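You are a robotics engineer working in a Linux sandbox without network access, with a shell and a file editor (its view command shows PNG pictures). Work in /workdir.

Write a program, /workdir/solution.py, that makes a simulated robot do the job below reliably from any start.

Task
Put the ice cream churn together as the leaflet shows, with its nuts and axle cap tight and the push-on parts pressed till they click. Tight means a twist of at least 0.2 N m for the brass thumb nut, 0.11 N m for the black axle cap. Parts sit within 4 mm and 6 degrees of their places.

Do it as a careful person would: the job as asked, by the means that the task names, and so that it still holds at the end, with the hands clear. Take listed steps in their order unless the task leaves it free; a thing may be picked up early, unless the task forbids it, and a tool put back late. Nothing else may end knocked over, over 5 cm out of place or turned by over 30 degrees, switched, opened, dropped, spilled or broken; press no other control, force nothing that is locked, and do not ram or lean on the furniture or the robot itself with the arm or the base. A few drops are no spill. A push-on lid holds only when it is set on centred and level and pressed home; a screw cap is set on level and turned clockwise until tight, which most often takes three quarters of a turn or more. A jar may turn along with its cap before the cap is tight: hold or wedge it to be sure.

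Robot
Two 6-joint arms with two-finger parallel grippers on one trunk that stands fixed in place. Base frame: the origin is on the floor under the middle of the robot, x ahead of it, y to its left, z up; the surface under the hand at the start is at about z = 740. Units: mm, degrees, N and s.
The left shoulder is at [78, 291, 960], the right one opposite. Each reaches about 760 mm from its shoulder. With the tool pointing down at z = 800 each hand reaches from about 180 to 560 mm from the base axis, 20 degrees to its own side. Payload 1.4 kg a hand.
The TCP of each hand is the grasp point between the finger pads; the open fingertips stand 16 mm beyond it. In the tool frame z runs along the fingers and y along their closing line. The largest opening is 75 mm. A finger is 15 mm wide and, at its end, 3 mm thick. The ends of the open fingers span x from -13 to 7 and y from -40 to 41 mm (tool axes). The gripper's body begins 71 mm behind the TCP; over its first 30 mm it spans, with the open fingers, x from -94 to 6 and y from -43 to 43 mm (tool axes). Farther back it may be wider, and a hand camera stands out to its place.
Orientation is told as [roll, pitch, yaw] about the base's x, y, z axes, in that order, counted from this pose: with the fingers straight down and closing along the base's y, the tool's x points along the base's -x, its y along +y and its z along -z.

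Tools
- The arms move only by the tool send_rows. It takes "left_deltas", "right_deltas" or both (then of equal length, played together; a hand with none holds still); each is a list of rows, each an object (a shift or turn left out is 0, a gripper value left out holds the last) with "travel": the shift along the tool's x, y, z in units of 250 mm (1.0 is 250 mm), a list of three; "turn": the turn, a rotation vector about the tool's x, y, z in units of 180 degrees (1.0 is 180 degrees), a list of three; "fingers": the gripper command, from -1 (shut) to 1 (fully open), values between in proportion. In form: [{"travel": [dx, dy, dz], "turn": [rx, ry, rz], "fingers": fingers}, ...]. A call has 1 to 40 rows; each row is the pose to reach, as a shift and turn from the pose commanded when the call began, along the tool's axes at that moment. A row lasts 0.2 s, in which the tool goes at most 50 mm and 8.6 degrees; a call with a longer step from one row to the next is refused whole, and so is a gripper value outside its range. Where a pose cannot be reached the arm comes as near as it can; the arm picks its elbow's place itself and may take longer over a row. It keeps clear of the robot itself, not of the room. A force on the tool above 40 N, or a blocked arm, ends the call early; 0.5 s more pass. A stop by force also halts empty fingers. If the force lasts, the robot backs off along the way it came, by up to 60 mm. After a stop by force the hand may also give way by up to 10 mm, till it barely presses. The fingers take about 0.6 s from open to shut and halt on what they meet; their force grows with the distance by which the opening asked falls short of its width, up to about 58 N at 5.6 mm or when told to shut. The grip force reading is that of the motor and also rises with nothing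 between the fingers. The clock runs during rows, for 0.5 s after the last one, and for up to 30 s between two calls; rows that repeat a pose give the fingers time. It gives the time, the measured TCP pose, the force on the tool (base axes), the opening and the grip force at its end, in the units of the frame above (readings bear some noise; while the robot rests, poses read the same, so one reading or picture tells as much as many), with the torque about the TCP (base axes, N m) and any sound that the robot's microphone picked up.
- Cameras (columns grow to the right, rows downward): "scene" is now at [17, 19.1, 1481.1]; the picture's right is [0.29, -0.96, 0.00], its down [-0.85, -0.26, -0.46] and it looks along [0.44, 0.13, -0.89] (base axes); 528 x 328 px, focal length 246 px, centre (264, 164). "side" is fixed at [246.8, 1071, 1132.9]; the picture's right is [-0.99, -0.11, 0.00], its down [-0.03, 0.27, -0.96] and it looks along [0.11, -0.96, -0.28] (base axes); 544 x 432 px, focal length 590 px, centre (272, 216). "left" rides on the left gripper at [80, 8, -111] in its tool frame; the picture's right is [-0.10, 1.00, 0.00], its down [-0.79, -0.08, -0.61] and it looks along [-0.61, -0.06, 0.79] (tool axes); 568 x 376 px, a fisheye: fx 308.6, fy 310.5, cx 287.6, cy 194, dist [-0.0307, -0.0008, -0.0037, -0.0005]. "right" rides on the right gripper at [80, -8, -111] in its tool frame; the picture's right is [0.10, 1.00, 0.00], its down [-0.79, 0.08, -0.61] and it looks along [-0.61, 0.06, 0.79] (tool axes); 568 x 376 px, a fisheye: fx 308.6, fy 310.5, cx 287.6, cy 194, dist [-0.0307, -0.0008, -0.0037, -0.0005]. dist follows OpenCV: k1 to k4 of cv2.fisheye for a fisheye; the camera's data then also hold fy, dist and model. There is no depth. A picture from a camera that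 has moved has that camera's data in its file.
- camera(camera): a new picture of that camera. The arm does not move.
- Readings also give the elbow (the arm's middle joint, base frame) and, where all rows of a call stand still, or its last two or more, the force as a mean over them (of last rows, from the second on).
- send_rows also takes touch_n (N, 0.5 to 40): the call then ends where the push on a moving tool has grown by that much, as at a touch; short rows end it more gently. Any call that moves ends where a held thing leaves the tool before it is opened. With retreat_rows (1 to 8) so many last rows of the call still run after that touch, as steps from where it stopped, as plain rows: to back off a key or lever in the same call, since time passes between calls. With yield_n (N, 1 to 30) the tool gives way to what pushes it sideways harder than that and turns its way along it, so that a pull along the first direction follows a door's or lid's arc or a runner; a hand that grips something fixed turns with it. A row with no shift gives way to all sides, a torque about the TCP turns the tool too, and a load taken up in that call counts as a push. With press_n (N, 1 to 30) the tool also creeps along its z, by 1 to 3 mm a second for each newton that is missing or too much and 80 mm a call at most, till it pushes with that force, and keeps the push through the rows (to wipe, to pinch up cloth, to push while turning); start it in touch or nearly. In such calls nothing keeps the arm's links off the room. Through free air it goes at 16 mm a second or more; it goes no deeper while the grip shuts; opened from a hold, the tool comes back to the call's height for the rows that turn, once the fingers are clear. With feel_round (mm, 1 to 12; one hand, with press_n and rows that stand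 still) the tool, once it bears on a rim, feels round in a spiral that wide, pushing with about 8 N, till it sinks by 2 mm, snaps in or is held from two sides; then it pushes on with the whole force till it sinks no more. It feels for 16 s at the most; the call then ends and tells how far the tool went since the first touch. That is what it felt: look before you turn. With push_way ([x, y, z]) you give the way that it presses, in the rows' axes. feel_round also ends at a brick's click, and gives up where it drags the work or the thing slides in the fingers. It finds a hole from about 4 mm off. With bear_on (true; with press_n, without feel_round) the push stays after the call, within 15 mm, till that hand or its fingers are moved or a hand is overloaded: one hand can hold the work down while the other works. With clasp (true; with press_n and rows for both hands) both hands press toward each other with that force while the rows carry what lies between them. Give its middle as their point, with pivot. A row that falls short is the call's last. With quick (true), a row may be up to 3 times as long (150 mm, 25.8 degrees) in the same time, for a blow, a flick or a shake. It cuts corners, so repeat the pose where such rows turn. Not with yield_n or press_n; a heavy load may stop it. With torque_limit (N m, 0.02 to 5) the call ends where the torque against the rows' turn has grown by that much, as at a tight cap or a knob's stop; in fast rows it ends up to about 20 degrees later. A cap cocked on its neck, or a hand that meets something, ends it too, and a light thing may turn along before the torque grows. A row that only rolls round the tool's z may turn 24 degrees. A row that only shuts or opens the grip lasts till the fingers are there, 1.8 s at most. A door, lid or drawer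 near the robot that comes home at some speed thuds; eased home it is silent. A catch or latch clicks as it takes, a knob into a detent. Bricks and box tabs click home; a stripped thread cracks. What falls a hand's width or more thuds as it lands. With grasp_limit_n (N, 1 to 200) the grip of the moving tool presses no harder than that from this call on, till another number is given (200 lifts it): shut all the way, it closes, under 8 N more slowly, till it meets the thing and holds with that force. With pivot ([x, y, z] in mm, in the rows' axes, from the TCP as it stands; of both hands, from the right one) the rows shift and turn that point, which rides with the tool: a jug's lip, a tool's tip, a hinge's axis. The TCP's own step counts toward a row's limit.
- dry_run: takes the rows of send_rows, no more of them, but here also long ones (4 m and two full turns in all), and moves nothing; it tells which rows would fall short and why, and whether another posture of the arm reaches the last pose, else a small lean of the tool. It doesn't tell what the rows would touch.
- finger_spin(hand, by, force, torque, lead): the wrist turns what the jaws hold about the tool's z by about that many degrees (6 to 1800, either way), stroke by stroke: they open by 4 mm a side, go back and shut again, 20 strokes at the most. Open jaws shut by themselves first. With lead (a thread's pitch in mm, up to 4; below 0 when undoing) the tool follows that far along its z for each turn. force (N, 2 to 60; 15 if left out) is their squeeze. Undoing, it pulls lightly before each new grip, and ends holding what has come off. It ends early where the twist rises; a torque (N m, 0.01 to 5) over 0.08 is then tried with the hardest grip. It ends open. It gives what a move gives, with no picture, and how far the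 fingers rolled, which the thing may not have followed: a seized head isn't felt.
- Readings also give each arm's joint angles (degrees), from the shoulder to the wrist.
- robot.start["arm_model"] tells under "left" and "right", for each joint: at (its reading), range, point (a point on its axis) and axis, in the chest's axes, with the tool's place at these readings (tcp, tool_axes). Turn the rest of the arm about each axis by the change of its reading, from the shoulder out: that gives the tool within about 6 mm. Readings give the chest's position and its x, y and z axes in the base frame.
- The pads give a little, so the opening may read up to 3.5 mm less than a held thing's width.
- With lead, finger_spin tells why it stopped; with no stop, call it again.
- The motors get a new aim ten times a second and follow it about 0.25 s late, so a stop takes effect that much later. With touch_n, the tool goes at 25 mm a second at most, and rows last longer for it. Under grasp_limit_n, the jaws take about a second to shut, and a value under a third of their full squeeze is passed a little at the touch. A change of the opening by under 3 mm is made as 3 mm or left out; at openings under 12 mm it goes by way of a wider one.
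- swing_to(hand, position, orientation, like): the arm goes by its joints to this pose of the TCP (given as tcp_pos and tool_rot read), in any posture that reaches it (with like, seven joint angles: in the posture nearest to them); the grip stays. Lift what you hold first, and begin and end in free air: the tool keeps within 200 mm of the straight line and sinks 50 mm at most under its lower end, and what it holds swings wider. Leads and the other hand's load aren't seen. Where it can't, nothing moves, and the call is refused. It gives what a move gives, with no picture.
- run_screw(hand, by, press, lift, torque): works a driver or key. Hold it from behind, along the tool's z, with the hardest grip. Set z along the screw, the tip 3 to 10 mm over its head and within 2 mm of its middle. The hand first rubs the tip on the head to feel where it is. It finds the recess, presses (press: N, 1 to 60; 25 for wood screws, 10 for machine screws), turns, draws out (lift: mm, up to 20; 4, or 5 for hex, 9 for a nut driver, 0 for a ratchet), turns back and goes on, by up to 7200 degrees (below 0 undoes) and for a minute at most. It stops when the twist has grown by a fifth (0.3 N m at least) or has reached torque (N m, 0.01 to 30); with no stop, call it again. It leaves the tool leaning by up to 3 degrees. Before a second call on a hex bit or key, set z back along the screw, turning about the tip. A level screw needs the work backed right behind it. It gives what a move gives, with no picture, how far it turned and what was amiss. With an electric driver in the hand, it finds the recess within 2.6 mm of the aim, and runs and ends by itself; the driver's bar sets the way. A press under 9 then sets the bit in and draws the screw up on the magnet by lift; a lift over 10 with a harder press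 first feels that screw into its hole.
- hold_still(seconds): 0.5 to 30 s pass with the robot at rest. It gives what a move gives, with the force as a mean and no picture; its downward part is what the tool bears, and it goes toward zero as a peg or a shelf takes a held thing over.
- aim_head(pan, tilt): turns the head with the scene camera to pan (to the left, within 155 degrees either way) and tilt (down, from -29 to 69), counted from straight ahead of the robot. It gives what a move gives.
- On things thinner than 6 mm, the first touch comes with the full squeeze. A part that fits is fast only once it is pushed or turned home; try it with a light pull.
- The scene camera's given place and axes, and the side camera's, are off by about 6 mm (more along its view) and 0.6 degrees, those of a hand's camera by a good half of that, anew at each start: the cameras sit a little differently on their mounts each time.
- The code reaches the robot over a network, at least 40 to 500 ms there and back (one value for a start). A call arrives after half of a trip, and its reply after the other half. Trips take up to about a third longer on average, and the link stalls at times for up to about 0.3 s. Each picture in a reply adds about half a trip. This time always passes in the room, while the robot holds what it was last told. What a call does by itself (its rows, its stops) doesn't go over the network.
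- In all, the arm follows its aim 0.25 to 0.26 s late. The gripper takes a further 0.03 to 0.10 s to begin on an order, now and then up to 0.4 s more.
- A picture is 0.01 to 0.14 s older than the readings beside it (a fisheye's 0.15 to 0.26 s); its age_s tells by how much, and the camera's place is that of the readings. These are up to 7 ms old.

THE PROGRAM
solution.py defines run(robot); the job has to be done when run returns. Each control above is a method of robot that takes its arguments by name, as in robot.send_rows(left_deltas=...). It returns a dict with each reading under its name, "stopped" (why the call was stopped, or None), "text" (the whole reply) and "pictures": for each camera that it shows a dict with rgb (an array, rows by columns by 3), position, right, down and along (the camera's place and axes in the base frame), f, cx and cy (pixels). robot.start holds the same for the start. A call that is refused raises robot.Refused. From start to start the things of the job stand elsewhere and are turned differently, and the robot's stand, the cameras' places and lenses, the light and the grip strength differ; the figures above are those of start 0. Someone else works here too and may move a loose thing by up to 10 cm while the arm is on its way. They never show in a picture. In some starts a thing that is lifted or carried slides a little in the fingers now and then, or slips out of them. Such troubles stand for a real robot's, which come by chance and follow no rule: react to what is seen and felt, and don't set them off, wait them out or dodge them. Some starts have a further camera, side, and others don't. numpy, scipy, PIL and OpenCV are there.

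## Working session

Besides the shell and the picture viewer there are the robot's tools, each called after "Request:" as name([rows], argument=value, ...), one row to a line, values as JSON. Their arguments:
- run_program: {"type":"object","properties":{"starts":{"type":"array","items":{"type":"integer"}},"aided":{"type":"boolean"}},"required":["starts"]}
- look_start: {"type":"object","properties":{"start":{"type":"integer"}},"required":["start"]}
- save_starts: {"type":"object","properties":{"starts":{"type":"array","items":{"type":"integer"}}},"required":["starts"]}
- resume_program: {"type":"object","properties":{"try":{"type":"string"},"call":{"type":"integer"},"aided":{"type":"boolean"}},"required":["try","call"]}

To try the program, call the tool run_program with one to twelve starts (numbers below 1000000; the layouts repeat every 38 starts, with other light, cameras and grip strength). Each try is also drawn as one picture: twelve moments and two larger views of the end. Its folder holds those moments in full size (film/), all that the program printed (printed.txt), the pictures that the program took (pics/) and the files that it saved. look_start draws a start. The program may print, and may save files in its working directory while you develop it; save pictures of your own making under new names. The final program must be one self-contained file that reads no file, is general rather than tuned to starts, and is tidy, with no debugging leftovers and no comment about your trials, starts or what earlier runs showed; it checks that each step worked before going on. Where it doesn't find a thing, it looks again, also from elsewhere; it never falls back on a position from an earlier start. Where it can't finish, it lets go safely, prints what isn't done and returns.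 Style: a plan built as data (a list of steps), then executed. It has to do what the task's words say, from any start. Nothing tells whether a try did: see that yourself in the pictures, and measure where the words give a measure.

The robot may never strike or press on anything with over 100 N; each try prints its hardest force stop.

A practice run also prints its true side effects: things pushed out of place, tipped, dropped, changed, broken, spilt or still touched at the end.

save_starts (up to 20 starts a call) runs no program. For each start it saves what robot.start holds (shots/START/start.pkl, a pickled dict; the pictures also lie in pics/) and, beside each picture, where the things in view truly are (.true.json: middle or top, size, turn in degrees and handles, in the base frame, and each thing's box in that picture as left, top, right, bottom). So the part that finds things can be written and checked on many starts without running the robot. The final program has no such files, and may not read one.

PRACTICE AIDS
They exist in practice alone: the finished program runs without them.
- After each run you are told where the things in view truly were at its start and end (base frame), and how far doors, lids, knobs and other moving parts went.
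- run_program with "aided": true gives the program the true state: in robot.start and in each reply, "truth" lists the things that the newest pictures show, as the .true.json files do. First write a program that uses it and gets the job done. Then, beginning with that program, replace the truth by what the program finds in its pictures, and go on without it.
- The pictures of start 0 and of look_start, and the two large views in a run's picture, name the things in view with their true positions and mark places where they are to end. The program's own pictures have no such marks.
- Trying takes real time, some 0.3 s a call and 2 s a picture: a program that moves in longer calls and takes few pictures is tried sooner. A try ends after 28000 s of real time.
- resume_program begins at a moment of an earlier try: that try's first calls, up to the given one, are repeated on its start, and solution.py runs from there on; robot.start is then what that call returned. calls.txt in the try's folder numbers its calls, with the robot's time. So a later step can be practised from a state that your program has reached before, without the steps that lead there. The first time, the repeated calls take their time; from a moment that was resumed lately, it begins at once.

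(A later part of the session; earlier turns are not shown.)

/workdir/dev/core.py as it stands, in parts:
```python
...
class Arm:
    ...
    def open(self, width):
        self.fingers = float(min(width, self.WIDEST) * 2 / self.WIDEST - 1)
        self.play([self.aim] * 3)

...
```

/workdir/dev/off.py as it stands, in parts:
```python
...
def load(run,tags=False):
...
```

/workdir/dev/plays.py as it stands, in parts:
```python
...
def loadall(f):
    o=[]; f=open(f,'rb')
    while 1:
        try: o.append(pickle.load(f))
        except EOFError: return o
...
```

```bash
cd /workdir && cat src/i_survey.py src/j_handle.py dev/hooks.py dev/x1.py dev/x2.py
```

```text
# ---------------------------------------------------------------- taking stock

SURVEY = {
    "left": [(-33, 30, 81, 79, 53, 92), (13, 10, 96, 72, 59, 109), (35, 12, 76, 73, 99, 97), (37, -1, 109, 64, 112, 82),
             (60, 16, 98, 72, 130, -109), (47, 19, 79, 70, 122, -105), (0, 17, 83, 81, 128, -96),
             (-25, -6, 119, 30, 99, -107), (-29, -11, 105, 59, 88, -76), (-22, 8, 80, 84, 90, 0), (-5, 5, 88, 78, 83, -10)],
    "right": [(-33, 30, 81, 79, 53, 92), (-10, 5, 90, 75, 80, 70), (13, 10, 96, 72, 59, 109), (35, 12, 76, 73, 99, 97),
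              (37, -1, 109, 64, 112, 82), (35, 10, 78, 84, 90, 0), (60, 16, 98, 72, 130, -109),
              (47, 19, 79, 70, 122, -105), (40, -6, 119, 45, 99, -107), (25, -11, 105, 69, 88, -56), (8, 8, 82, 82, 83, 10)],
}
STOCK = ["pail", "bridge", "large gear", "crank", "nut", "nut", "small gear", "grip", "lid", "can", "dasher", "cap", "cover"]
GOOD_MATCH = 0.17


def survey(room):
    """Looks over the table with both hands, calibrates them and finds every part."""
    views = []
    for arm in room.arms:
        arm.move(Arm.PARKED)
    for arm in room.arms:
        for q in SURVEY[arm.name]:
            arm.move(q, rest=3)
            views.append(arm.look())
        arm.move(Arm.PARKED)
        calibrate_mount(arm, [view for view in views if view.arm is arm])
    calibrate_by_details(room.arms, views)
    room.things = [find_leaflet(Chart(views, (420, -550), (1000, 750)))]
    chart = Chart(views, (150, -650), (880, 750))
    for kind in STOCK:
        room.things.append(search(chart, kind, room.things, [LYING if kind == "grip" else UPRIGHT]))
    parts = room.things[1:]
    parts[0].expect(at(*origin(parts[0].pose)[:2], TABLE) @ rz(heading(axis(parts[0].pose, 0))), (8, 8, 0.3, 0.1, 0.1, 30))
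    adjust(views, parts, (3, 2, 2), parts, room.arms)
    for part in parts[1:]:
        part.expect_at_rest(0.5)
    adjust(views, parts, (2, 1.5, 1.5), parts, room.arms)


# ---------------------------------------------------------------- picking up and putting down

PAD = np.array([-0.5, 0, 9])
ROUND, ACROSS = range(0, 360, 15), (0, 180)


@dataclass(frozen=True)
class Hold:
    """A way to hold a part: where the pads' ends meet it, how wide it is there, and the grip force."""
    point: tuple
    width: float
    force: float = 45
    yaws: tuple = ROUND
    tilts: tuple = range(0, 50, 5)
    around: tuple = (0,)
    cost: float = 0


HOLDS = {
    "pail": [Hold((0, 73.3, 99), 8, 58, ACROSS, range(0, 60, 5), ROUND)],
    "can": [Hold((0, 40.5, 94), 3, 45, ACROSS, range(0, 75, 5), ROUND)],
    "dasher": [Hold((0, 0, 79), 14), Hold((0, 0, 112), 8, tilts=range(0, 85, 5), cost=0.5)],
    "lid": [Hold((0, 0, 16.5), 26)],
    "bridge": [Hold((x, 0, 8.5), 54, yaws=ACROSS, cost=abs(x - 10) / 40) for x in (-10, 10, 25, 50)],
    "nut": [Hold((0, 0, 9), 26.6)],
    "large gear": [Hold((0, 0, 23), 15.6)],
    "small gear": [Hold((0, 0, 7.6), 24)],
    "cover": [Hold((x, 0, 12), 60, 25, ACROSS, cost=abs(x) / 20) for x in (-15, 0, 15)],
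    "crank": [Hold((0, 0, 7.6), 28, yaws=(-45, -30, -15, 0, 15, 30, 45, 135, 150, 165, 180, 195, 210, 225))],
    "cap": [Hold((0, 0, 8), 23.6)],
    "grip": [Hold((0, 0, 23), 23, tilts=range(-50, 135, 5))],
}


@dataclass
class Grasp:
    arm: Arm
    hold: Hold
    tool: np.ndarray
    cost: float

    @property
    def opening(self):
        return min(self.hold.width + 16, Arm.WIDEST)


def hold_poses(hold):
    """The tool's poses in the part's frame, and their tilts."""
    around, yaw, tilt = grid(hold.around, hold.yaws, hold.tilts)
    return rz(around) @ pose(hold.point) @ rz(yaw) @ ry(180 - tilt) @ pose(-PAD), tilt


def strain(arm, tools, rise):
    """How awkward it is to be at these tool poses and `rise` above them; infinite where it can't be done."""
    margin = np.minimum(*[joint_margin(arm.calibration.rough_joints(at(z=z) @ tools)) for z in (0, rise)])
    return np.where(margin > 2, 4 / np.maximum(margin, 1), np.inf)


def crowding(room, arm, tools, opening, spare):
    gap = room.clearance(arm, arm.calibration.rough_joints(tools), opening, spare, load=False)
    return np.where(gap > 0.5, 3 / np.clip(gap, 0.5, 8), np.inf)


def cheapest(costs, surcharge, batch=40, rounds=12):
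    """Index and cost of the best choice, working out the slow surcharge only where it can matter."""
    order, best = np.argsort(costs), (np.inf, 0)
    for some in np.split(order[:batch * rounds], range(batch, min(len(order), batch * rounds), batch)):
        some = some[costs[some] < best[0] - 0.5]
        if len(some):
            best = min(best, *zip(costs[some] + surcharge(some), some))
    return best[::-1]


def plan_grasp(room, thing, start, ends, rise, arms):
    """The best grasp to take a part from its start to one of the ends."""
    found = []
    for arm, hold in itertools.product(arms, HOLDS[thing.kind]):
        tools, tilts = hold_poses(hold)
        first = strain(arm, start @ tools, 12) + (tilts / 30) ** 2 + (angle(axis(start @ tools), -UP) / 60) ** 2 + hold.cost
        tools, first = tools[first < np.inf], first[first < np.inf]
        if len(tools):
            first += crowding(room, arm, start @ tools, hold.width + 16, (thing, "table"))
            costs = (first[:, None] + strain(arm, ends @ tools[:, None], rise)).ravel()
            best, cost = cheapest(costs, lambda i: crowding(room, arm, ends[i % len(ends)] @ tools[i // len(ends)],
                                                            hold.width + 8, (thing, "table")))
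            found.append(Grasp(arm, hold, tools[best // len(ends)], cost))
    return min(found, key=lambda grasp: grasp.cost, default=Grasp(None, None, None, np.inf))


def marks_of(thing):
    points = thing.shape.outline(thing.shape.centre + 300 * thing.pose[2, :3] + 1)[0]
    return apply(thing.pose, points[::len(points) // 20 + 1])


def inspect(room, arm, thing, like):
    """Looks closely at a loose part and sets its pose."""
    middle, reach = apply(thing.pose, thing.shape.centre), thing.shape.radius + 110
    views = room.look_at(arm, marks_of(thing), 160 + thing.shape.radius, 3, like)
    others = [other for other in room.things if other is not thing and not other.holder]
    found = search(Chart(views, middle - reach, middle + reach), thing.kind, others,
                   [UPRIGHT if thing.pose[2, 2] > 0.6 else LYING])
    if not found or found.match < GOOD_MATCH:
        raise Trouble(f"the {thing.kind} is not where it was")
    thing.pose = found.pose
    thing.expect_at_rest(1)
    adjust(views, [thing], (2, 1.5, 1.5), room.things)
    return views


def pick(room, thing, grasp, views):
    arm = grasp.arm
    arm.open(grasp.opening)
    room.go(arm, arm.joints(thing.pose @ grasp.tool @ at(z=-32)), rest=3)
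    view = arm.look()
    adjust(views + [view], [thing], (4, 2, 1.5), room.things)
    arm.drift = view.tool @ inv(arm.tool)
    tool = thing.pose @ grasp.tool
    arm.slide(tool, 0.2)
    arm.settle(tool, PAD, 0.6, tries=3)
    before = arm.tool
    arm.shut(grasp.hold.force)
    print(thing.kind, "opening", arm.opening, untwist(inv(tool) @ before), untwist(inv(tool) @ arm.tool))
    if not -5 < arm.opening - grasp.hold.width < 3:
        raise Trouble(f"the fingers missed the {thing.kind}")
    off = origin(inv(before) @ tool) * [1, 0, 1]
    arm.held, thing.holder, thing.hold = thing, arm, grasp.hold
    thing.pose = pose(off) @ inv(grasp.tool)
    thing.expect(thing.pose, (1.5, 0.3, 1, 1.5, 3, 2), grasp.tool @ pose(PAD))
    arm.slide(at(z=12) @ arm.tool, 0.2, rest=0)
    arm.move(arm.q - [0, 4, 0, 0, 0, 0], 0.4, rest=3)
    adjust([arm.look()], [thing], (6, 4, 3, 2, 1.5), steady=True)
    print(" in hand", thing.match, untwist(thing.pose @ inv(thing.expected)))


def release(room, arm):
    """Opens the fingers and draws them straight back."""
    thing = arm.held
    thing.pose, thing.holder, arm.held = arm.tool @ thing.pose, None, None
    arm.open(thing.hold.width + 10)
    arm.slide(at(z=5) @ arm.tool @ at(z=-28), 0.25)
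import pickle,os,sys,time,io
np.set_printoptions(precision=2,suppress=True,linewidth=200,legacy='1.25')
cv2.setNumThreads(0)
class Spy:
    def __init__(s,robot): s.r=robot; s.n=0; s.start=robot.start; s.Refused=robot.Refused; s.truth=robot.start.get('truth')
    def __getattr__(s,k):
        f=getattr(s.r,k)
        def g(**kw):
            r=f(**kw); s.n+=1
            if r.get('truth'): s.truth=r['truth']
            return r
        return g
_G=globals()
class _P(pickle.Pickler):
    def persistent_id(s,o):
        if isinstance(o,Spy): return ('robot',)
        if isinstance(o,type) and _G.get(o.__name__) is o: return ('g',o.__name__)
        if isinstance(o,Shape): return ('shape',[k for k,v in SHAPES.items() if v is o][0])
def save(name,room):
    room.calls=room.arms[0].robot.n
    with open(name+'.pkl','wb') as f: _P(f).dump(room)
    print('SAVED',name,'call',room.calls)
def restore(path,robot):
    class U(pickle.Unpickler):
        def persistent_load(s,p): return robot if p[0]=='robot' else _G[p[1]] if p[0]=='g' else SHAPES[p[1]]
    room=U(open(path,'rb')).load()
    if robot: robot.n=room.calls
    return room
_play=Arm.play
def _logplay(s,aims,**kw):
    try: return _play(s,aims,**kw)
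    finally:
        r=s.reply
        with open('plays.pkl','ab') as f: pickle.dump(dict(n=s.robot.n,h=s.name,rows=len(aims),aim=s.aim,q=s.q,tool=s.tool,by=[sys._getframe(i).f_code.co_name for i in (1,2,3,4)],opening=s.opening,force=r[s.name+'_contact_force'],moment=r[s.name+'_moment'],text=r['text'],lags=s.lags.copy()),f)
Arm.play=_logplay
_look=Arm.look
def _loglook(s):
    v=_look(s); v.n=s.robot.n; v.truth=s.robot.truth; return v
Arm.look=_loglook
_adjust=adjust
def adjust(views,things,reaches,others=(),arms=(),**kw):
    r=_adjust(views,things,reaches,others,arms,**kw)
    by=sys._getframe(1).f_code.co_name
    if by!='search' and hasattr(views[0],'n') and not _G.get('OFFLINE'):
        with open('fits.pkl','ab') as f: pickle.dump(dict(by=by,views=[dict(n=v.n,h=v.arm.name,q=v.q,swing=v.swing,opening=v.opening,nudge=v.nudge,truth=v.truth,cal=(v.arm.calibration.given_mount,v.arm.calibration.errors)) for v in views],things=[dict(kind=t.kind,pose=t.pose,holder=t.holder and t.holder.name,fit=t in things,match=t.match,prior=(t.expected,t.spread,t.frame)) for t in dict.fromkeys([*things,*others])]),f)
    return r
def truth(robot,*words):
    for t in robot.truth or []:
        if any(t['name'].endswith(w) for w in words): print('   T',t['name'],t['centre'],t['yaw'],t['tilt'],t['foot_top_z'])
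def get(room,kind,i=0): return [t for t in room.things if t.kind==kind][i]
def take(room,th,ends,rise):
    g=plan_grasp(room,th,th.pose,ends,rise,room.arms)
    for a in room.arms:
        if a is not g.arm and norm(a.q-Arm.PARKED)>5: room.go(a,Arm.PARKED)
    V=inspect(room,g.arm,th,g.arm.joints(th.pose@g.tool)); print(th.kind,th.match,origin(th.pose),angle(axis(th.pose),UP))
    g=plan_grasp(room,th,th.pose,ends,rise,[g.arm]); print(' grasp',g.arm.name,g.cost,angle(axis(g.tool),-UP),g.arm.joints(th.pose@g.tool))
    pick(room,th,g,V); return g.arm
def put(room,th,parent,rel,yaws,enter,rise,marks,fitted,force=4):
    arm=take(room,th,parent.pose@rel@rz(yaws),rise)
    tools=parent.pose@rel@rz(yaws)@inv(th.pose)
    c=strain(arm,tools,rise)+crowding(room,arm,tools,th.hold.width+8,(th,'table')); rel=rel@rz(yaws[c.argmin()])
    goal=lambda z: parent.pose@rel@at(z=z)@inv(th.pose)
    V=room.look_at(arm,apply(parent.pose,marks),200+th.shape.radius*1.5,3,arm.joints(goal(rise)))
    for t in fitted: t.expect(t.pose,(3,3,1,.3,.3,2))
    adjust(V,[th]+fitted,(5,3,2,1.5),room.things); print(' seen',[(t.kind,round(t.match,2),origin(t.pose)) for t in [th]+fitted])
    room.go(arm,arm.joints(goal(rise))); arm.slide(goal(enter+4),.2)
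    for i in range(2):
        arm.settle(goal(enter),origin(th.pose),.25,.55); arm.play([arm.aim]); V.append(arm.look()); e=untwist(inv(parent.pose@rel)@arm.tool@th.pose)
        adjust(V,[th]+fitted,(3,2,1.5),room.things); arm.drift=V[-1].tool@inv(arm.tool)@arm.drift
        print(' hover',e,untwist(inv(parent.pose@rel)@arm.tool@th.pose),V[-1].nudge)
    arm.settle(goal(enter),origin(th.pose),.25,.55)
    def show(tag): print(' ',tag,untwist(inv(parent.pose@rel)@arm.tool@th.pose),arm.wrench(origin(arm.tool@th.pose))[:3],arm.reply[arm.name+'_contact_force'],[l for l in arm.reply['text'].split('\n') if 'sound' in l or 'click' in l or 'hear' in l])
    show('set'); arm.move(arm.q+[0,1.1,0,0,0,0],.04); show('poke')
    if enter>8: arm.slide(goal(4),.1); show('down')
    for z in (1,-2,-5,-9): arm.glide(arm.joints(goal(z))+arm.lag(np.sign(arm.joints(goal(z))-arm.joints(goal(z+1)))*[0,1,1,1,0,0]),.05); show(z)
    arm.glide(arm.q+arm.lag(0),.2); show('relaxed'); save('held_'+th.kind,room)
    release(room,arm); arm.play([arm.aim]*2); arm.look(); truth(arm.robot,th.kind.split()[-1],'pail')
    save(th.kind,room)
def ringmarks(r,z,x=0): return apply(at(x,0,z)@rz(np.arange(0,360,30)),r*X)
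def run(robot):
    robot=Spy(robot); room=Room(robot); survey(room); print([(t.kind,round(t.match,2)) for t in room.things],[a.lags for a in room.arms]); save('survey',room)
    pail,can,dasher,lid,bridge=[get(room,k) for k in ('pail','can','dasher','lid','bridge')]; R=np.arange(0,360,15.)
    put(room,can,pail,at(z=8),R,7,110,ringmarks(78,112),[pail]); can.pose=pail.pose@at(z=8)
    put(room,dasher,can,at(z=3),R[::6],100,108,ringmarks(42,101),[pail,can])
    put(room,lid,dasher,at(z=92),R,47,55,np.r_[ringmarks(5,138),ringmarks(42,98)],[pail,can,dasher])
    put(room,bridge,pail,at(z=129),R[::12],21,30,np.r_[ringmarks(10,130,90),ringmarks(10,130,-90)],[pail,dasher,lid])
```

```bash
cd /workdir && cat runs/013_start29/printed.txt | cut -c1-260; ls runs/013_start29 runs/013_start29/film; ls; cat dev/plays.py dev/off.py; cat build.py
```

```text
[('leaflet', 0.0), ('pail', 0.55), ('bridge', 0.54), ('large gear', 0.26), ('crank', 0.47), ('nut', 0.49), ('nut', 0.46), ('small gear', 0.31), ('grip', 0.57), ('lid', 0.65), ('can', 0.49), ('dasher', 0.44), ('cap', 0.61), ('cover', 0.41)] [array([[-0.45, -0.5
       [ 0.25,  0.59,  0.54,  0.26,  0.25,  0.25]]), array([[-0.56, -0.67, -0.53, -0.28, -0.42, -0.65],
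       [ 0.3 ,  0.54,  0.35,  0.47,  0.45,  0.29]])]
SAVED survey call 50
can 0.593298281883333 [487.29 394.41 748.2 ] 0.098681760614584
 grasp left 1.3824433560652218 15.000000000000018 [ -6.87  34.47  88.95  43.91  85.42 -24.06]
can opening 3.6 [ 0.77  0.02  1.34 -0.01  0.18  0.07] [ 0.49 -0.04  1.1  -0.1   0.07  0.07]
 in hand 0.38261929038258385 [-1.05 -0.26  0.09  0.12  0.17  1.32]
 seen [('can', 0.53, array([20.62, 41.29, 98.43])), ('pail', 0.53, array([401.46,   6.6 , 740.75]))]
 hover [ 2.18 -0.43 11.8  -0.46 -0.59 -0.01] [ 2.18 -1.28 11.9  -0.49 -0.49  0.07] [-0.14  0.18  0.2   0.02 -0.04 -0.02]
 hover [ 2.04 -0.04 10.07 -0.13 -0.61  0.28] [ 2.22 -0.61 10.13 -0.11 -0.59  0.1 ] [-0.06  0.22  0.23 -0.01 -0.05  0.  ]
  set [ 0.32  0.39 10.55  0.1  -0.24  0.13] [-0.62  0.49 -0.24] [-3.3, 2.1, -3.5] []
  poke [-1.34  0.42  2.48 -0.05  0.54  0.15] [ 2.11 -2.24 -1.97] [-2.8, 2.3, -2.1] []
  1 [-0.26  0.22  1.54  0.01  0.42  0.17] [-7.25  6.99 -5.47] [-0.6, 0.2, -1.3] []
  -2 [ 0.42 -0.07  1.43  0.04  0.2   0.09] [-6.16  6.12 -6.34] [0.1, -2.1, 3.2] []
  -5 [ 0.42 -0.07  1.23  0.04  0.2   0.09] [-7.69  7.51 -7.98] [1.2, -0.9, 5.6] []
  -9 [ 0.29 -0.23  0.83  0.04  0.2   0.09] [-8.96  8.74 -9.92] [1.4, -1.1, 6.3] []
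  relaxed [ 0.81 -0.82  1.84  0.01  0.11  0.09] [-0.05  0.32 -0.44] [-2.8, 1.3, -3.5] []
SAVED held_can call 103
   T wooden churn pail [401.0, 6.0, 815.0] 128.0 0 [740.0, 890.0]
   T cream can [401.0, 5.0, 800.0] -129.0 0 [750.0, 850.0]
SAVED can call 107
dasher 0.5575378950489702 [521.46 279.77 749.05] 0.1500701545253254
 grasp left 1.3764439567625886 15.000000000000018 [ 3.2  44.5  75.21 47.52 95.44 14.38]
Traceback (most recent call last):
  File "solution.py", line 1364, in run
    put(room,dasher,can,at(z=3),R[::6],100,108,ringmarks(42,101),[pail,can])
    ~~~^^^^^^^^^^^^^^^^^^^^^^^^^^^^^^^^^^^^^^^^^^^^^^^^^^^^^^^^^^^^^^^^^^^^^
  File "solution.py", line 1337, in put
    arm=take(room,th,parent.pose@rel@rz(yaws),rise)
  File "solution.py", line 1335, in take
    pick(room,th,g,V); return g.arm
    ~~~~^^^^^^^^^^^^^
  File "solution.py", line 1247, in pick
    room.go(arm, arm.joints(thing.pose @ grasp.tool @ at(z=-32)), rest=3)
    ~~~~~~~^^^^^^^^^^^^^^^^^^^^^^^^^^^^^^^^^^^^^^^^^^^^^^^^^^^^^^^^^^^^^^
  File "solution.py", line 1054, in go
    way = np.vstack([arm.q, self.route(arm, goal)])
                            ~~~~~~~~~~^^^^^^^^^^^
  File "solution.py", line 1050, in route
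    raise Trouble("no clear way was found")
<run_path>.Trouble: no clear way was found
runs/013_start29:
calls.txt
can.pkl
film
film.png
fits.pkl
held_can.pkl
pics
plays.pkl
printed.txt
solution.py
survey.pkl

runs/013_start29/film:
00_0s.png
01_20s.png
02_32s.png
03_54s.png
04_69s.png
05_89s.png
06_129s.png
07_155s.png
08_174s.png
09_206s.png
10_232s.png
11_265s.png
build.py
dev
mont.py
pics
runs
shots
solution.py
src
start0
tools_truth.py
v
import pickle,sys,glob,numpy as np
np.set_printoptions(precision=2,suppress=True,linewidth=220,floatmode='fixed',sign=' ')
def loadall(f):
    o=[]; f=open(f,'rb')
    while 1:
        try: o.append(pickle.load(f))
        except EOFError: return o
if __name__=='__main__':
    L=loadall(glob.glob(f'/workdir/runs/{sys.argv[1]}*')[0]+'/plays.pkl'); a,b=int(sys.argv[2]),int(sys.argv[3]); last={}
    for e in L:
        p=last.get(e['h'],e); last[e['h']]=e
        if a<=e['n']<=b: print(e['n'],e['h'][0],[x for x in e['by'] if x not in('glide','move')][0][:6].ljust(6),'%2d'%e['rows'],'dq',np.clip(e['q']-p['q'],-9,9),'lag',e['aim']-e['q'],*([e['tool'][:3,3].round(1),e['opening']] if len(sys.argv)>4 else []))
import os; os.environ["OPENBLAS_NUM_THREADS"]="1"
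from core import *
import pickle,glob,time,sys,types
sys.path.insert(0,'/workdir'); from mont import mont
np.set_printoptions(precision=2,suppress=True,linewidth=220)
def campose(pic):
    R=np.array([pic['right'],pic['down'],pic['along']],float).T; u,_,v=np.linalg.svd(R); return pose(pic['position'],u@v)
class A: held=None; swing=0; opening=75.
def load(run,tags=False):
    L=pickle.load(open(run+'/log.pkl','rb')); arms={}; views=[]; T={}
    for e in L:
        if e['tag'] and not tags: continue
        h=e['h']; p=e['pic']; p['rgb']=cv2.imdecode(p['rgb'],1)
        if h not in arms:
            a=arms[h]=A(); a.name=h; a.side=SIDES[h]; a.calibration=Calibration(SIDES[h],inv(links(SIDES[h],e['q'])[-1])@campose(p)); a.q=np.array([-50.]*6)
        a=arms[h]; a.swing=np.sign(e['q'][0]-a.q[0]); a.q=e['q']; views.append(View(a,p)); views[-1].e=e
        for t in e['truth']:
            if not any(n==t['name'] and norm(np.subtract(c,t['centre']))<5 for n,c in T): T[(t['name'],tuple(t['centre']))]=t
    return list(arms.values()),views,list(T.values())
RUNS=sorted(glob.glob('/workdir/runs/01[12]_*'))
def load8(run):
    from tools_truth import truth
    import os
    cal=pickle.load(open('/workdir/dev/cal008.pkl','rb')); L=pickle.load(open(f'/workdir/runs/{run}/log.pkl','rb')); arms=[]; V=[]
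    for h in SIDES:
        a=A(); a.name=h; a.side=SIDES[h]; a.calibration=cal[run,h]; a.q=np.zeros(6); arms.append(a)
        for e in L:
            if e['kind']=='cam' and e['c']==h:
                s=e['state']; r=s[h+'_tool_rot']; q=joints_for(a.side,pose(s[h+'_tcp_pos'])@rz(r[2])@ry(r[1])@rx(r[0])@ry(180))
                a.swing=np.sign(q[0]-a.q[0]); a.q=q; a.opening=s[h+'_gripper_width']; V.append(View(a,e['pic']))
    d=os.getcwd(); os.chdir('/workdir'); T=truth(int(run.split('start')[1])); os.chdir(d)
    return arms,V,T
RUNS8=('008_start5','008_start2','008_start24')
NAMES={'wooden churn pail':'pail','cream can':'can','white dasher':'dasher','can lid':'lid','green gear bridge':'bridge','brass thumb nut':'nut','large yellow gear':'large gear','small orange gear':'small gear','clear gear cover':'cover','green crank':'crank','red crank grip':'grip','black axle cap':'cap'}
def loadc(run,name='calA'):
    arms,V,T=load(run)
    for a,(m,e) in zip(arms,pickle.load(open(run+f'/{name}.pkl','rb'))): a.calibration=Calibration(a.side,m,e)
    for v in V: v.place()
    return arms,V,T
def savec(run,arms,name): pickle.dump([(a.calibration.given_mount,a.calibration.errors) for a in arms],open(run+f'/{name}.pkl','wb'))
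def par(f,L):
    import multiprocessing as mp
    with mp.Pool(2) as p: return p.map(f,L,1)
cv2.setNumThreads(0)
def dots(v,uv,box=None,k=2.5,col=(255,0,255),gamma=1,im=None):
    l,t,r,b=box or (0,0,568,376)
    if im is None: im=cv2.resize((255*(v.rgb[t:b,l:r]/255)**gamma).astype(np.uint8),None,fx=k,fy=k,interpolation=cv2.INTER_CUBIC)
    for p in (uv-[l,t]+.5)*k-.5: cv2.circle(im,tuple((p*16).round().astype(int)),10,col,-1,cv2.LINE_AA,4)
    return im
SIZES={'pail':75,'can':50,'dasher':69.5,'lid':11,'bridge':25,'nut':7.5,'large gear':14,'small gear':5,'cover':9.5,'crank':12.5,'grip':19,'cap':8}
def err(th,T):
    c=apply(th.pose,np.array([28.5*(th.kind=='crank'),0,SIZES[th.kind]])); L=[t for t in T if NAMES.get(t['name'])==th.kind]
    if not L: return np.zeros(5)*np.nan
    t=min(L,key=lambda t:norm(c-t['centre']))
    return np.r_[c-t['centre'],angle(axis(th.pose),UP)-t['tilt'],wrap(heading(axis(th.pose,0))-t['yaw']+90*(th.kind=='crank'),PERIODS[th.kind])*(PERIODS[th.kind]>30)]
import glob,sys
def text(): return ''.join(open(f).read() for f in sorted(glob.glob('/workdir/src/[a-z]_*.py')))
if __name__=='__main__':
    t=text()
    open('/workdir/dev/core.py','w').write(t)
    if len(sys.argv)>1:
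        for f in sys.argv[1:]:
            if f!='final': t+='\n\n'+open(f).read()
        open('/workdir/solution.py','w').write(t)
```

View /workdir/runs/013_start29/film.png

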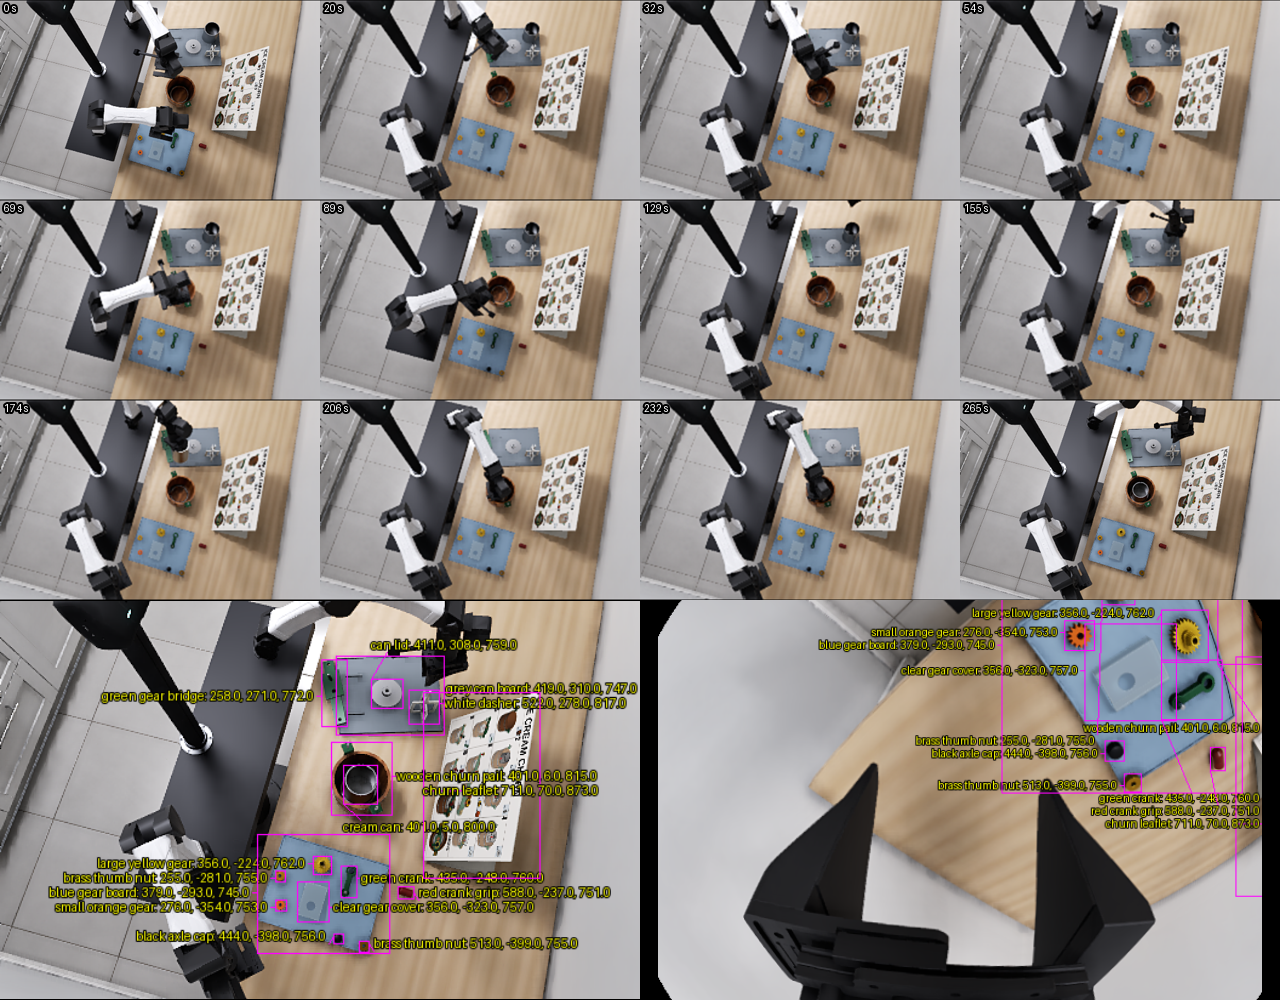

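```bash
cd /workdir && ls -t v | head -60; python3 -c "
import json;d=json.load(open('shots/0/pics/000_scene.true.json'));
print(json.dumps(d)[:3500])"; tail -3 runs/013_start29/calls.txt | cut -c1-400
```

```text
a.png
b.png
ba94.png
ba84.png
ba74.png
ba64.png
ba54.png
ba44.png
ba34.png
ba24.png
ba14.png
ba4.png
{"time_s": 0.0, "things": [{"name": "wooden churn pail", "centre": [435.0, 212.0, 815.0], "size": [204.0, 156.0, 150.0], "yaw": 180.0, "tilt": 0, "foot_top_z": [740.0, 890.0], "box": [219, 113, 267, 162]}, {"name": "cream can", "centre": [455.0, 529.0, 798.0], "size": [84.0, 84.0, 100.0], "yaw": -80.0, "tilt": 0, "foot_top_z": [748.0, 848.0], "box": [146, 95, 178, 127]}, {"name": "white dasher", "centre": [475.0, 411.0, 817.0], "size": [74.0, 74.0, 139.0], "yaw": -80.0, "tilt": 0, "foot_top_z": [748.0, 887.0], "box": [182, 94, 208, 129]}, {"name": "can lid", "centre": [369.0, 453.0, 759.0], "size": [90.0, 90.0, 22.0], "yaw": -80.0, "tilt": 0, "foot_top_z": [748.0, 770.0], "box": [161, 130, 187, 153]}, {"name": "green gear bridge", "centre": [236.0, 437.0, 775.0], "size": [206.0, 54.0, 50.0], "yaw": -81.0, "tilt": 9, "foot_top_z": [746.0, 804.0], "box": [144, 168, 192, 185]}, {"name": "large yellow gear", "centre": [225.0, -57.0, 762.0], "size": [44.0, 44.0, 28.0], "yaw": -121.0, "tilt": 0, "foot_top_z": [748.0, 776.0], "box": [301, 214, 318, 231]}, {"name": "brass thumb nut", "centre": [210.0, -155.0, 755.0], "size": [27.0, 27.0, 15.0], "yaw": -62.0, "tilt": 0, "foot_top_z": [748.0, 763.0], "box": [337, 232, 347, 242]}, {"name": "brass thumb nut", "centre": [261.0, -257.0, 750.0], "size": [27.0, 27.0, 15.0], "yaw": -64.0, "tilt": 25, "foot_top_z": [736.0, 764.0], "box": [374, 226, 384, 236]}, {"name": "small orange gear", "centre": [453.0, -222.0, 753.0], "size":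 [24.0, 24.0, 10.0], "yaw": 143.0, "tilt": 0, "foot_top_z": [748.0, 758.0]}, {"name": "clear gear cover", "centre": [312.0, -157.0, 757.0], "size": [90.0, 60.0, 19.0], "yaw": 85.0, "tilt": 0, "foot_top_z": [748.0, 767.0], "box": [330, 190, 365, 219]}, {"name": "green crank", "centre": [392.0, -75.0, 760.0], "size": [28.0, 85.0, 25.0], "yaw": 2.0, "tilt": 0, "foot_top_z": [748.0, 773.0], "box": [312, 169, 339, 181]}, {"name": "black axle cap", "centre": [395.0, -182.0, 756.0], "size": [24.0, 24.0, 16.0], "yaw": -88.0, "tilt": 0, "foot_top_z": [748.0, 764.0]}, {"name": "red crank grip", "centre": [594.0, -170.0, 752.0], "size": [24.0, 24.0, 38.0], "yaw": -159.0, "tilt": 88, "foot_top_z": [739.0, 764.0]}, {"name": "blue gear board", "centre": [338.0, -124.0, 745.0], "size": [240.0, 300.0, 11.0], "yaw": -88.0, "tilt": 0, "foot_top_z": [740.0, 751.0], "box": [290, 147, 379, 253]}, {"name": "grey can board", "centre": [376.0, 454.0, 747.0], "size": [240.0, 300.0, 15.0], "yaw": -80.0, "tilt": 0, "foot_top_z": [740.0, 755.0], "box": [140, 106, 215, 184]}, {"name": "churn leaflet", "centre": [707.0, 176.0, 873.0], "size": [420.0, 193.0, 265.0], "yaw": -79.0, "tilt": 0, "foot_top_z": [740.0, 1005.0], "box": [218, 15, 349, 114]}]}
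113 262.3 s send_rows
114 262.8 s camera
115 265.3 s send_rows
```

```bash
cd /workdir && cat dev/rect.py mont.py; ls runs; ls runs/013_start29/pics | head -80 | tr '\n' ' '; python3 - <<'E'
import sys; sys.path.insert(0,'dev')
from plays import loadall
L=loadall('runs/013_start29/plays.pkl'); print(L[-8]['text'])
E
```

```text
from vis0 import *
sys.path.insert(0,'/workdir'); from mont import mont
ims=[]
for s in range(38):
    pic=pickle.load(open(f'/workdir/shots/{s}/start.pkl','rb'))['pictures']['scene']
    Y,X=np.meshgrid(np.arange(850,-750,-4),np.arange(1000,0,-4)); P=np.dstack([X,Y,X*0+740])
    im=sample(pic['rgb'],Lens(pic).project(apply(inv(campose(pic)),P))).copy(); cv2.putText(im,str(s),(5,20),0,.6,(255,0,255),2)
    for x in(200,300,400): im[(1000-x)//4,::4]=(255,0,0)
    ims.append(im)
mont(ims[:20],'/workdir/v/a.png',4,1.2);mont(ims[20:],'/workdir/v/b.png',4,1.2)
import sys
from PIL import Image, ImageDraw
def mont(files,out,cols=3,scale=1,rot=False,crop=None):
    ims=[Image.open(f).convert('RGB') if isinstance(f,str) else Image.fromarray(f) for f in files]
    if crop: ims=[i.crop(crop) for i in ims]
    if rot: ims=[i.rotate(180) for i in ims]
    ims=[i.resize((int(i.width*scale),int(i.height*scale)),Image.LANCZOS) for i in ims]
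    W=max(i.width for i in ims);H=max(i.height for i in ims)
    m=Image.new('RGB',(W*min(cols,len(ims)),H*((len(ims)+cols-1)//cols)))
    for i,im in enumerate(ims):
        m.paste(im,((i%cols)*W,(i//cols)*H))
        if isinstance(files[i],str): ImageDraw.Draw(m).text(((i%cols)*W+3,(i//cols)*H+3),files[i].split('/')[-1],fill=(255,0,255))
    m.save(out)
if __name__=='__main__':
    import argparse
    p=argparse.ArgumentParser(); p.add_argument('f',nargs='+'); p.add_argument('-c',type=int,default=3); p.add_argument('-s',type=float,default=1); p.add_argument('-r',action='store_true'); p.add_argument('-o',default='v/a.png'); p.add_argument('-k',default=None)
    a=p.parse_args(); mont(a.f,a.o,a.c,a.s,a.r,tuple(map(int,a.k.split(','))) if a.k else None)
003_start1
004_start0
005_start6
006_start6
007_start0
008_start2
008_start24
008_start5
009_start24
010_start2
010_start24
011_start38
011_start39
012_start40
012_start41
012_start42
012_start43
012_start44
012_start45
012_start46
012_start47
012_start48
012_start49
012_start50
012_start51
013_start29
014_start24
014_start29
014_start5
000_left.json 000_left.png 000_right.json 000_right.png 000_scene.json 000_scene.png 000_side.json 000_side.png 005_left.json 005_left.png 008_left.json 008_left.png 010_left.json 010_left.png 013_left.json 013_left.png 017_left.json 017_left.png 020_left.json 020_left.png 022_left.json 022_left.png 025_left.json 025_left.png 027_left.json 027_left.png 030_left.json 030_left.png 032_left.json 032_left.png 036_right.json 036_right.png 039_right.json 039_right.png 041_right.json 041_right.png 044_right.json 044_right.png 046_right.json 046_right.png 049_right.json 049_right.png 053_right.json 053_right.png 055_right.json 055_right.png 058_right.json 058_right.png 060_right.json 060_right.png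 063_right.json 063_right.png 067_left.json 067_left.png 069_left.json 069_left.png 072_left.json 072_left.png 075_left.json 075_left.png 085_left.json 085_left.png 089_left.json 089_left.png 093_left.json 093_left.png 095_left.json 095_left.png 108_left.json 108_left.png 114_left.json 114_left.png 133_left.json 133_left.png 135_left.json 135_left.png 138_left.json 138_left.png 141_left.json 141_left.png time: 239.5
left_tcp_pos: [368.5, -6.6, 852.0]
left_tool_rot: [-0.4, -13.9, -70.2]
left_contact_force: [-2.8, 1.3, -3.5]
left_moment: [-0.08, 0.09, 0.02]
left_gripper_width: 3.6
left_finger_force: 53.2
left_joint angles: [44.8, 37.5, 0.0, 83.1, 47.0, 83.7, -24.8]
left_elbow: [187.9, 173.0, 1169.8]
right_tcp_pos: [202.0, -469.9, 1017.1]
right_tool_rot: [-0.5, -5.4, -49.9]
right_contact_force: [0.9, -1.2, 0.1]
right_moment: [0.05, 0.0, -0.01]
right_gripper_width: 75.0
right_finger_force: 0.1
right_joint angles: [-49.8, -5.8, 0.0, 101.0, 79.4, 90.6, 0.1]
right_elbow: [56.2, -295.1, 1223.0]
left joints allow a turn about the tool's z of: [90.0, -150.0]
chest position: [0.0, 0.1, 959.9]
chest axes: [[1.0, 0.0, 0.0], [0.0, 1.0, 0.0], [0.0, 0.0, 1.0]]
```

```bash
cd /workdir && ls runs/003_start1/pics runs/004_start0/pics pics | grep png | tr '\n' ' '; python3 mont.py $(ls runs/003_start1/pics/*_left.png runs/004_start0/pics/*left.png| head -24) -c 6 -s 0.4
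```

```text
000_left.png 000_right.png 000_scene.png 000_side.png 000_left.png 000_right.png 000_scene.png 000_side.png 002_right.png 004_left.png 007_left.png 009_left.png 011_left.png 013_left.png 015_left.png 018_left.png 020_left.png 022_left.png 024_left.png 026_left.png 029_left.png 031_left.png 
```

View /workdir/v/a.png

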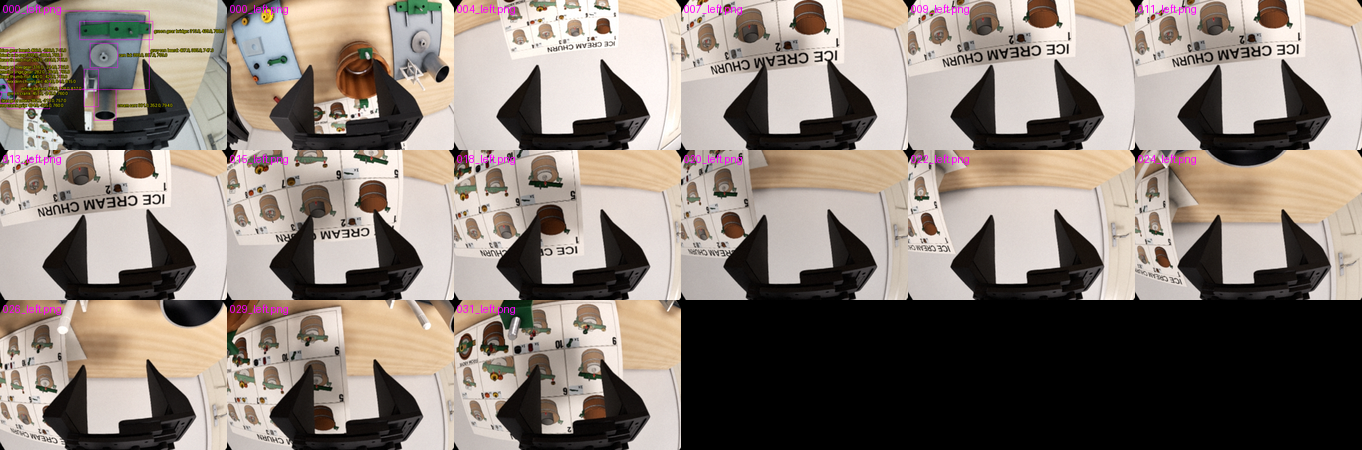

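```bash
cd /workdir && python3 mont.py $(ls runs/005_start6/pics/*_left.png runs/006_start6/pics/*left.png runs/006_start6/pics/*right.png| grep -v 000_ | head -30) -c 6 -s 0.4 -r; ls runs/005_start6/pics runs/006_start6/pics | grep -v json | tr '\n' ' '
```

```text
runs/005_start6/pics: 000_left.png 000_right.png 000_scene.png 000_side.png 005_left.png 007_left.png 009_left.png 011_left.png 014_left.png 016_left.png  runs/006_start6/pics: 000_left.png 000_right.png 000_scene.png 000_side.png 005_left.png 007_left.png 009_left.png 011_left.png 014_left.png 016_left.png 018_left.png 020_left.png 023_left.png 029_right.png 031_right.png 034_right.png 036_right.png 038_right.png 
```

View /workdir/v/a.png

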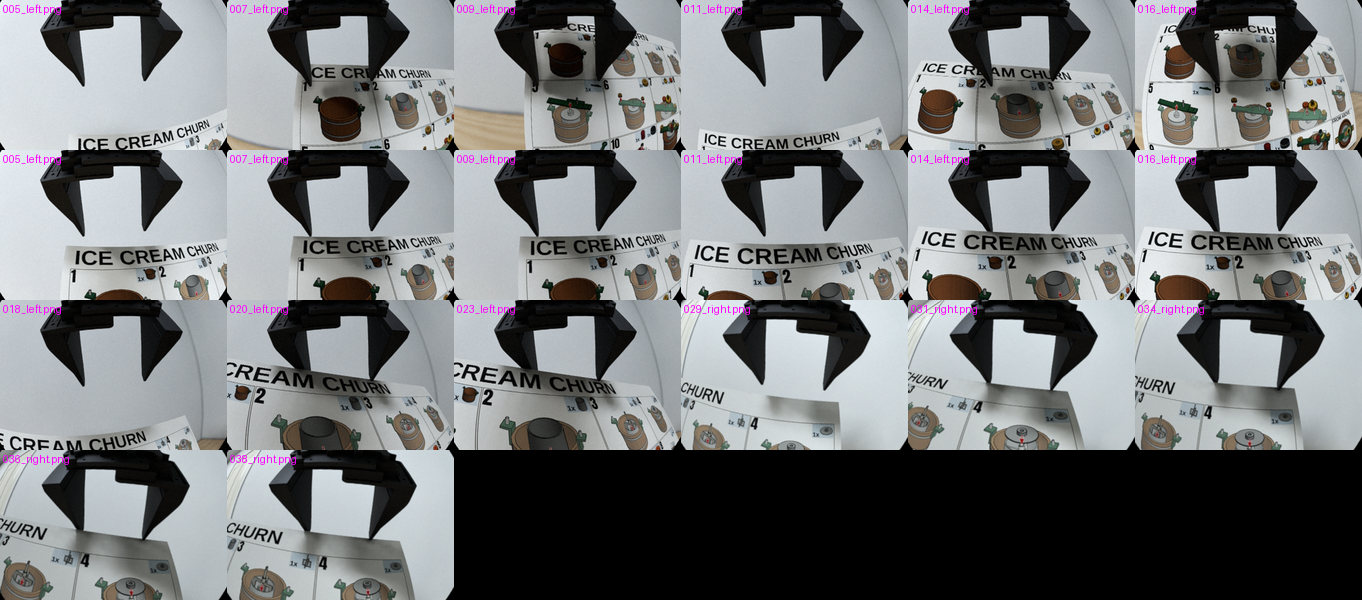

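```bash
cd /workdir && cat dev/x3.py; ls runs/014_start29; python3 dev/plays.py 013 76 100 v
```

```text
def run(robot):
    robot=Spy(robot); a=Arm(robot,'right'); Arm(robot,'left').move(Arm.PARKED); q=np.array([-20,15,90,60,90,20.]); a.move(q,rest=3); rng=np.random.default_rng(0)
    a.play(q+np.outer(np.linspace(1.2,0,20)*(-1)**np.arange(20),[.4,1,1,.7,.6,.7]))
    s=np.r_[np.arange(0,9),np.arange(9,-9,-1),np.arange(-9,1)]*.12
    for m in ([0,0,0,1,1,0],[1,1.3,1.3,0,0,0]):
        for k in s: a.play([q+k*np.array(m)])
    for k in range(24): a.play([q+(-1)**k*rng.uniform(.7,1.3,6)*[0,0,0,1,1,0]])
    for k in range(24): a.play([q+(-1)**k*rng.uniform(.7,1.5,6)*[1,1.2,1.2,1,1,1]])
    for k in range(16): a.play(np.linspace(a.aim,q+(-1)**k*rng.uniform(.7,1.5,6)*[1,1.2,1.2,1,1,1],9)[1:])
    for k in range(4): a.play([a.aim]*8)
calls.txt
film
film.png
pics
plays.pkl
printed.txt
solution.py
76 l go      8 dq [ 9.00  3.52 -3.27 -2.30  9.00  9.00] lag [ 0.31  0.11 -1.20 -0.52  1.02  0.16] [362.70  -5.60 956.90] 3.6
77 l slide  14 dq [ 0.38  1.82  9.00 -9.00  0.63  1.28] lag [ 0.17  0.21 -0.45 -0.25  0.61  0.07] [361.60  -5.40 858.80] 3.6
78 l settle 14 dq [-0.13  0.00 -0.10  0.06  0.09 -0.42] lag [ 0.05 -1.49 -0.64 -0.67  0.69 -0.33] [363.00  -4.60 859.30] 3.6
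79 l settle 10 dq [-0.04 -0.04  0.14 -0.61 -0.58  0.01] lag [-0.03 -1.63 -0.14 -0.49 -0.02 -0.07] [363.40  -6.80 859.10] 3.6
80 l settle  6 dq [-0.10 -0.02  0.04  0.57  0.39 -0.06] lag [ 0.02 -1.79 -0.73 -0.21  0.63 -0.01] [362.90  -3.70 858.90] 3.6
81 l settle  8 dq [-0.02 -0.34  0.03 -0.19 -0.57  0.03] lag [-0.06 -1.63 -0.72 -0.68  0.09 -0.10] [362.70  -5.70 861.30] 3.6
82 l settle  9 dq [-0.03  0.03 -0.13 -0.17  0.09  0.00] lag [-0.05 -0.73 -0.57 -0.63  0.89 -0.07] [364.00  -6.30 861.70] 3.6
83 l settle  4 dq [-0.01  0.01 -0.00  0.08  0.04 -0.02] lag [-0.07 -0.72 -0.69 -0.04  0.96 -0.05] [363.90  -5.90 861.60] 3.6
84 l put     1 dq [ 0.00  0.00  0.00  0.00  0.00  0.00] lag [-0.07 -0.72 -0.69 -0.04  0.96 -0.05] [363.90  -5.90 861.60] 3.6
86 l settle  5 dq [ 0.02 -0.04  0.82 -0.77  0.45  0.02] lag [-0.10 -0.66 -0.58 -0.39  0.76 -0.09] [363.80  -4.50 858.40] 3.6
87 l settle  7 dq [ 0.01  0.06 -0.38  0.40 -0.40  0.00] lag [-0.09 -0.76 -1.16 -0.21  0.22 -0.07] [363.10  -5.60 859.60] 3.6
88 l settle  6 dq [ 0.02 -0.07  0.11 -0.30  0.32  0.05] lag [-0.10 -0.63 -0.89 -0.35  0.82 -0.12] [364.20  -5.70 859.70] 3.6
89 l settle  2 dq [ 0.02  0.06 -0.06  0.08  0.07  0.10] lag [-0.10 -0.77 -0.72 -0.35  0.79 -0.17] [364.10  -5.60 859.50] 3.6
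90 l put     1 dq [-0.01 -0.07  0.12 -0.14 -0.04  0.00] lag [-0.09 -0.70 -0.84 -0.21  0.84 -0.17] [364.10  -5.70 859.50] 3.6
92 l settle  3 dq [ 0.00  0.00  0.00  0.00  0.00  0.00] lag [-0.08 -0.71 -0.78 -0.27  0.98 -0.07] [364.20  -5.70 859.60] 3.6
93 l settle  3 dq [-0.04  0.09 -0.15  0.16  0.03 -0.05] lag [-0.04 -0.79 -0.63 -0.43  1.05 -0.02] [364.50  -5.40 859.60] 3.6
94 l settle  8 dq [ 0.01 -0.09  0.05  0.13  0.29  0.10] lag [-0.09 -1.72 -0.83 -0.17  0.78 -0.16] [364.50  -4.40 860.00] 3.6
95 l settle  8 dq [ 0.04 -0.04  0.05 -0.15 -0.19 -0.04] lag [-0.12 -0.69 -0.83 -0.41  0.09 -0.03] [364.20  -5.30 860.10] 3.6
96 l settle  5 dq [-0.01  0.01 -0.04  0.03 -0.00 -0.01] lag [-0.07 -0.74 -0.74 -0.47  0.93 -0.06] [364.30  -5.30 860.20] 3.6
97 l settle  2 dq [-0.01  0.05 -0.05  0.27  0.12 -0.03] lag [-0.07 -0.78 -0.73 -0.58  0.83 -0.03] [363.90  -4.30 860.00] 3.6
98 l put    10 dq [-0.05  1.20 -0.21 -0.19 -0.06 -0.03] lag [-0.03  0.13 -0.57 -0.11  0.53 -0.04] [363.90  -3.90 852.20] 3.6
99 l put     3 dq [ 0.07  0.13  0.03 -0.30  0.06  0.09] lag [-0.09 -0.29  0.57 -1.33  0.37 -0.22] [364.20  -4.80 851.20] 3.6
100 l put     3 dq [ 0.05 -0.15  0.30 -0.38 -0.00 -0.03] lag [-0.13  0.07  0.62 -1.53  0.38 -0.19] [364.10  -5.20 851.00] 3.6
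```

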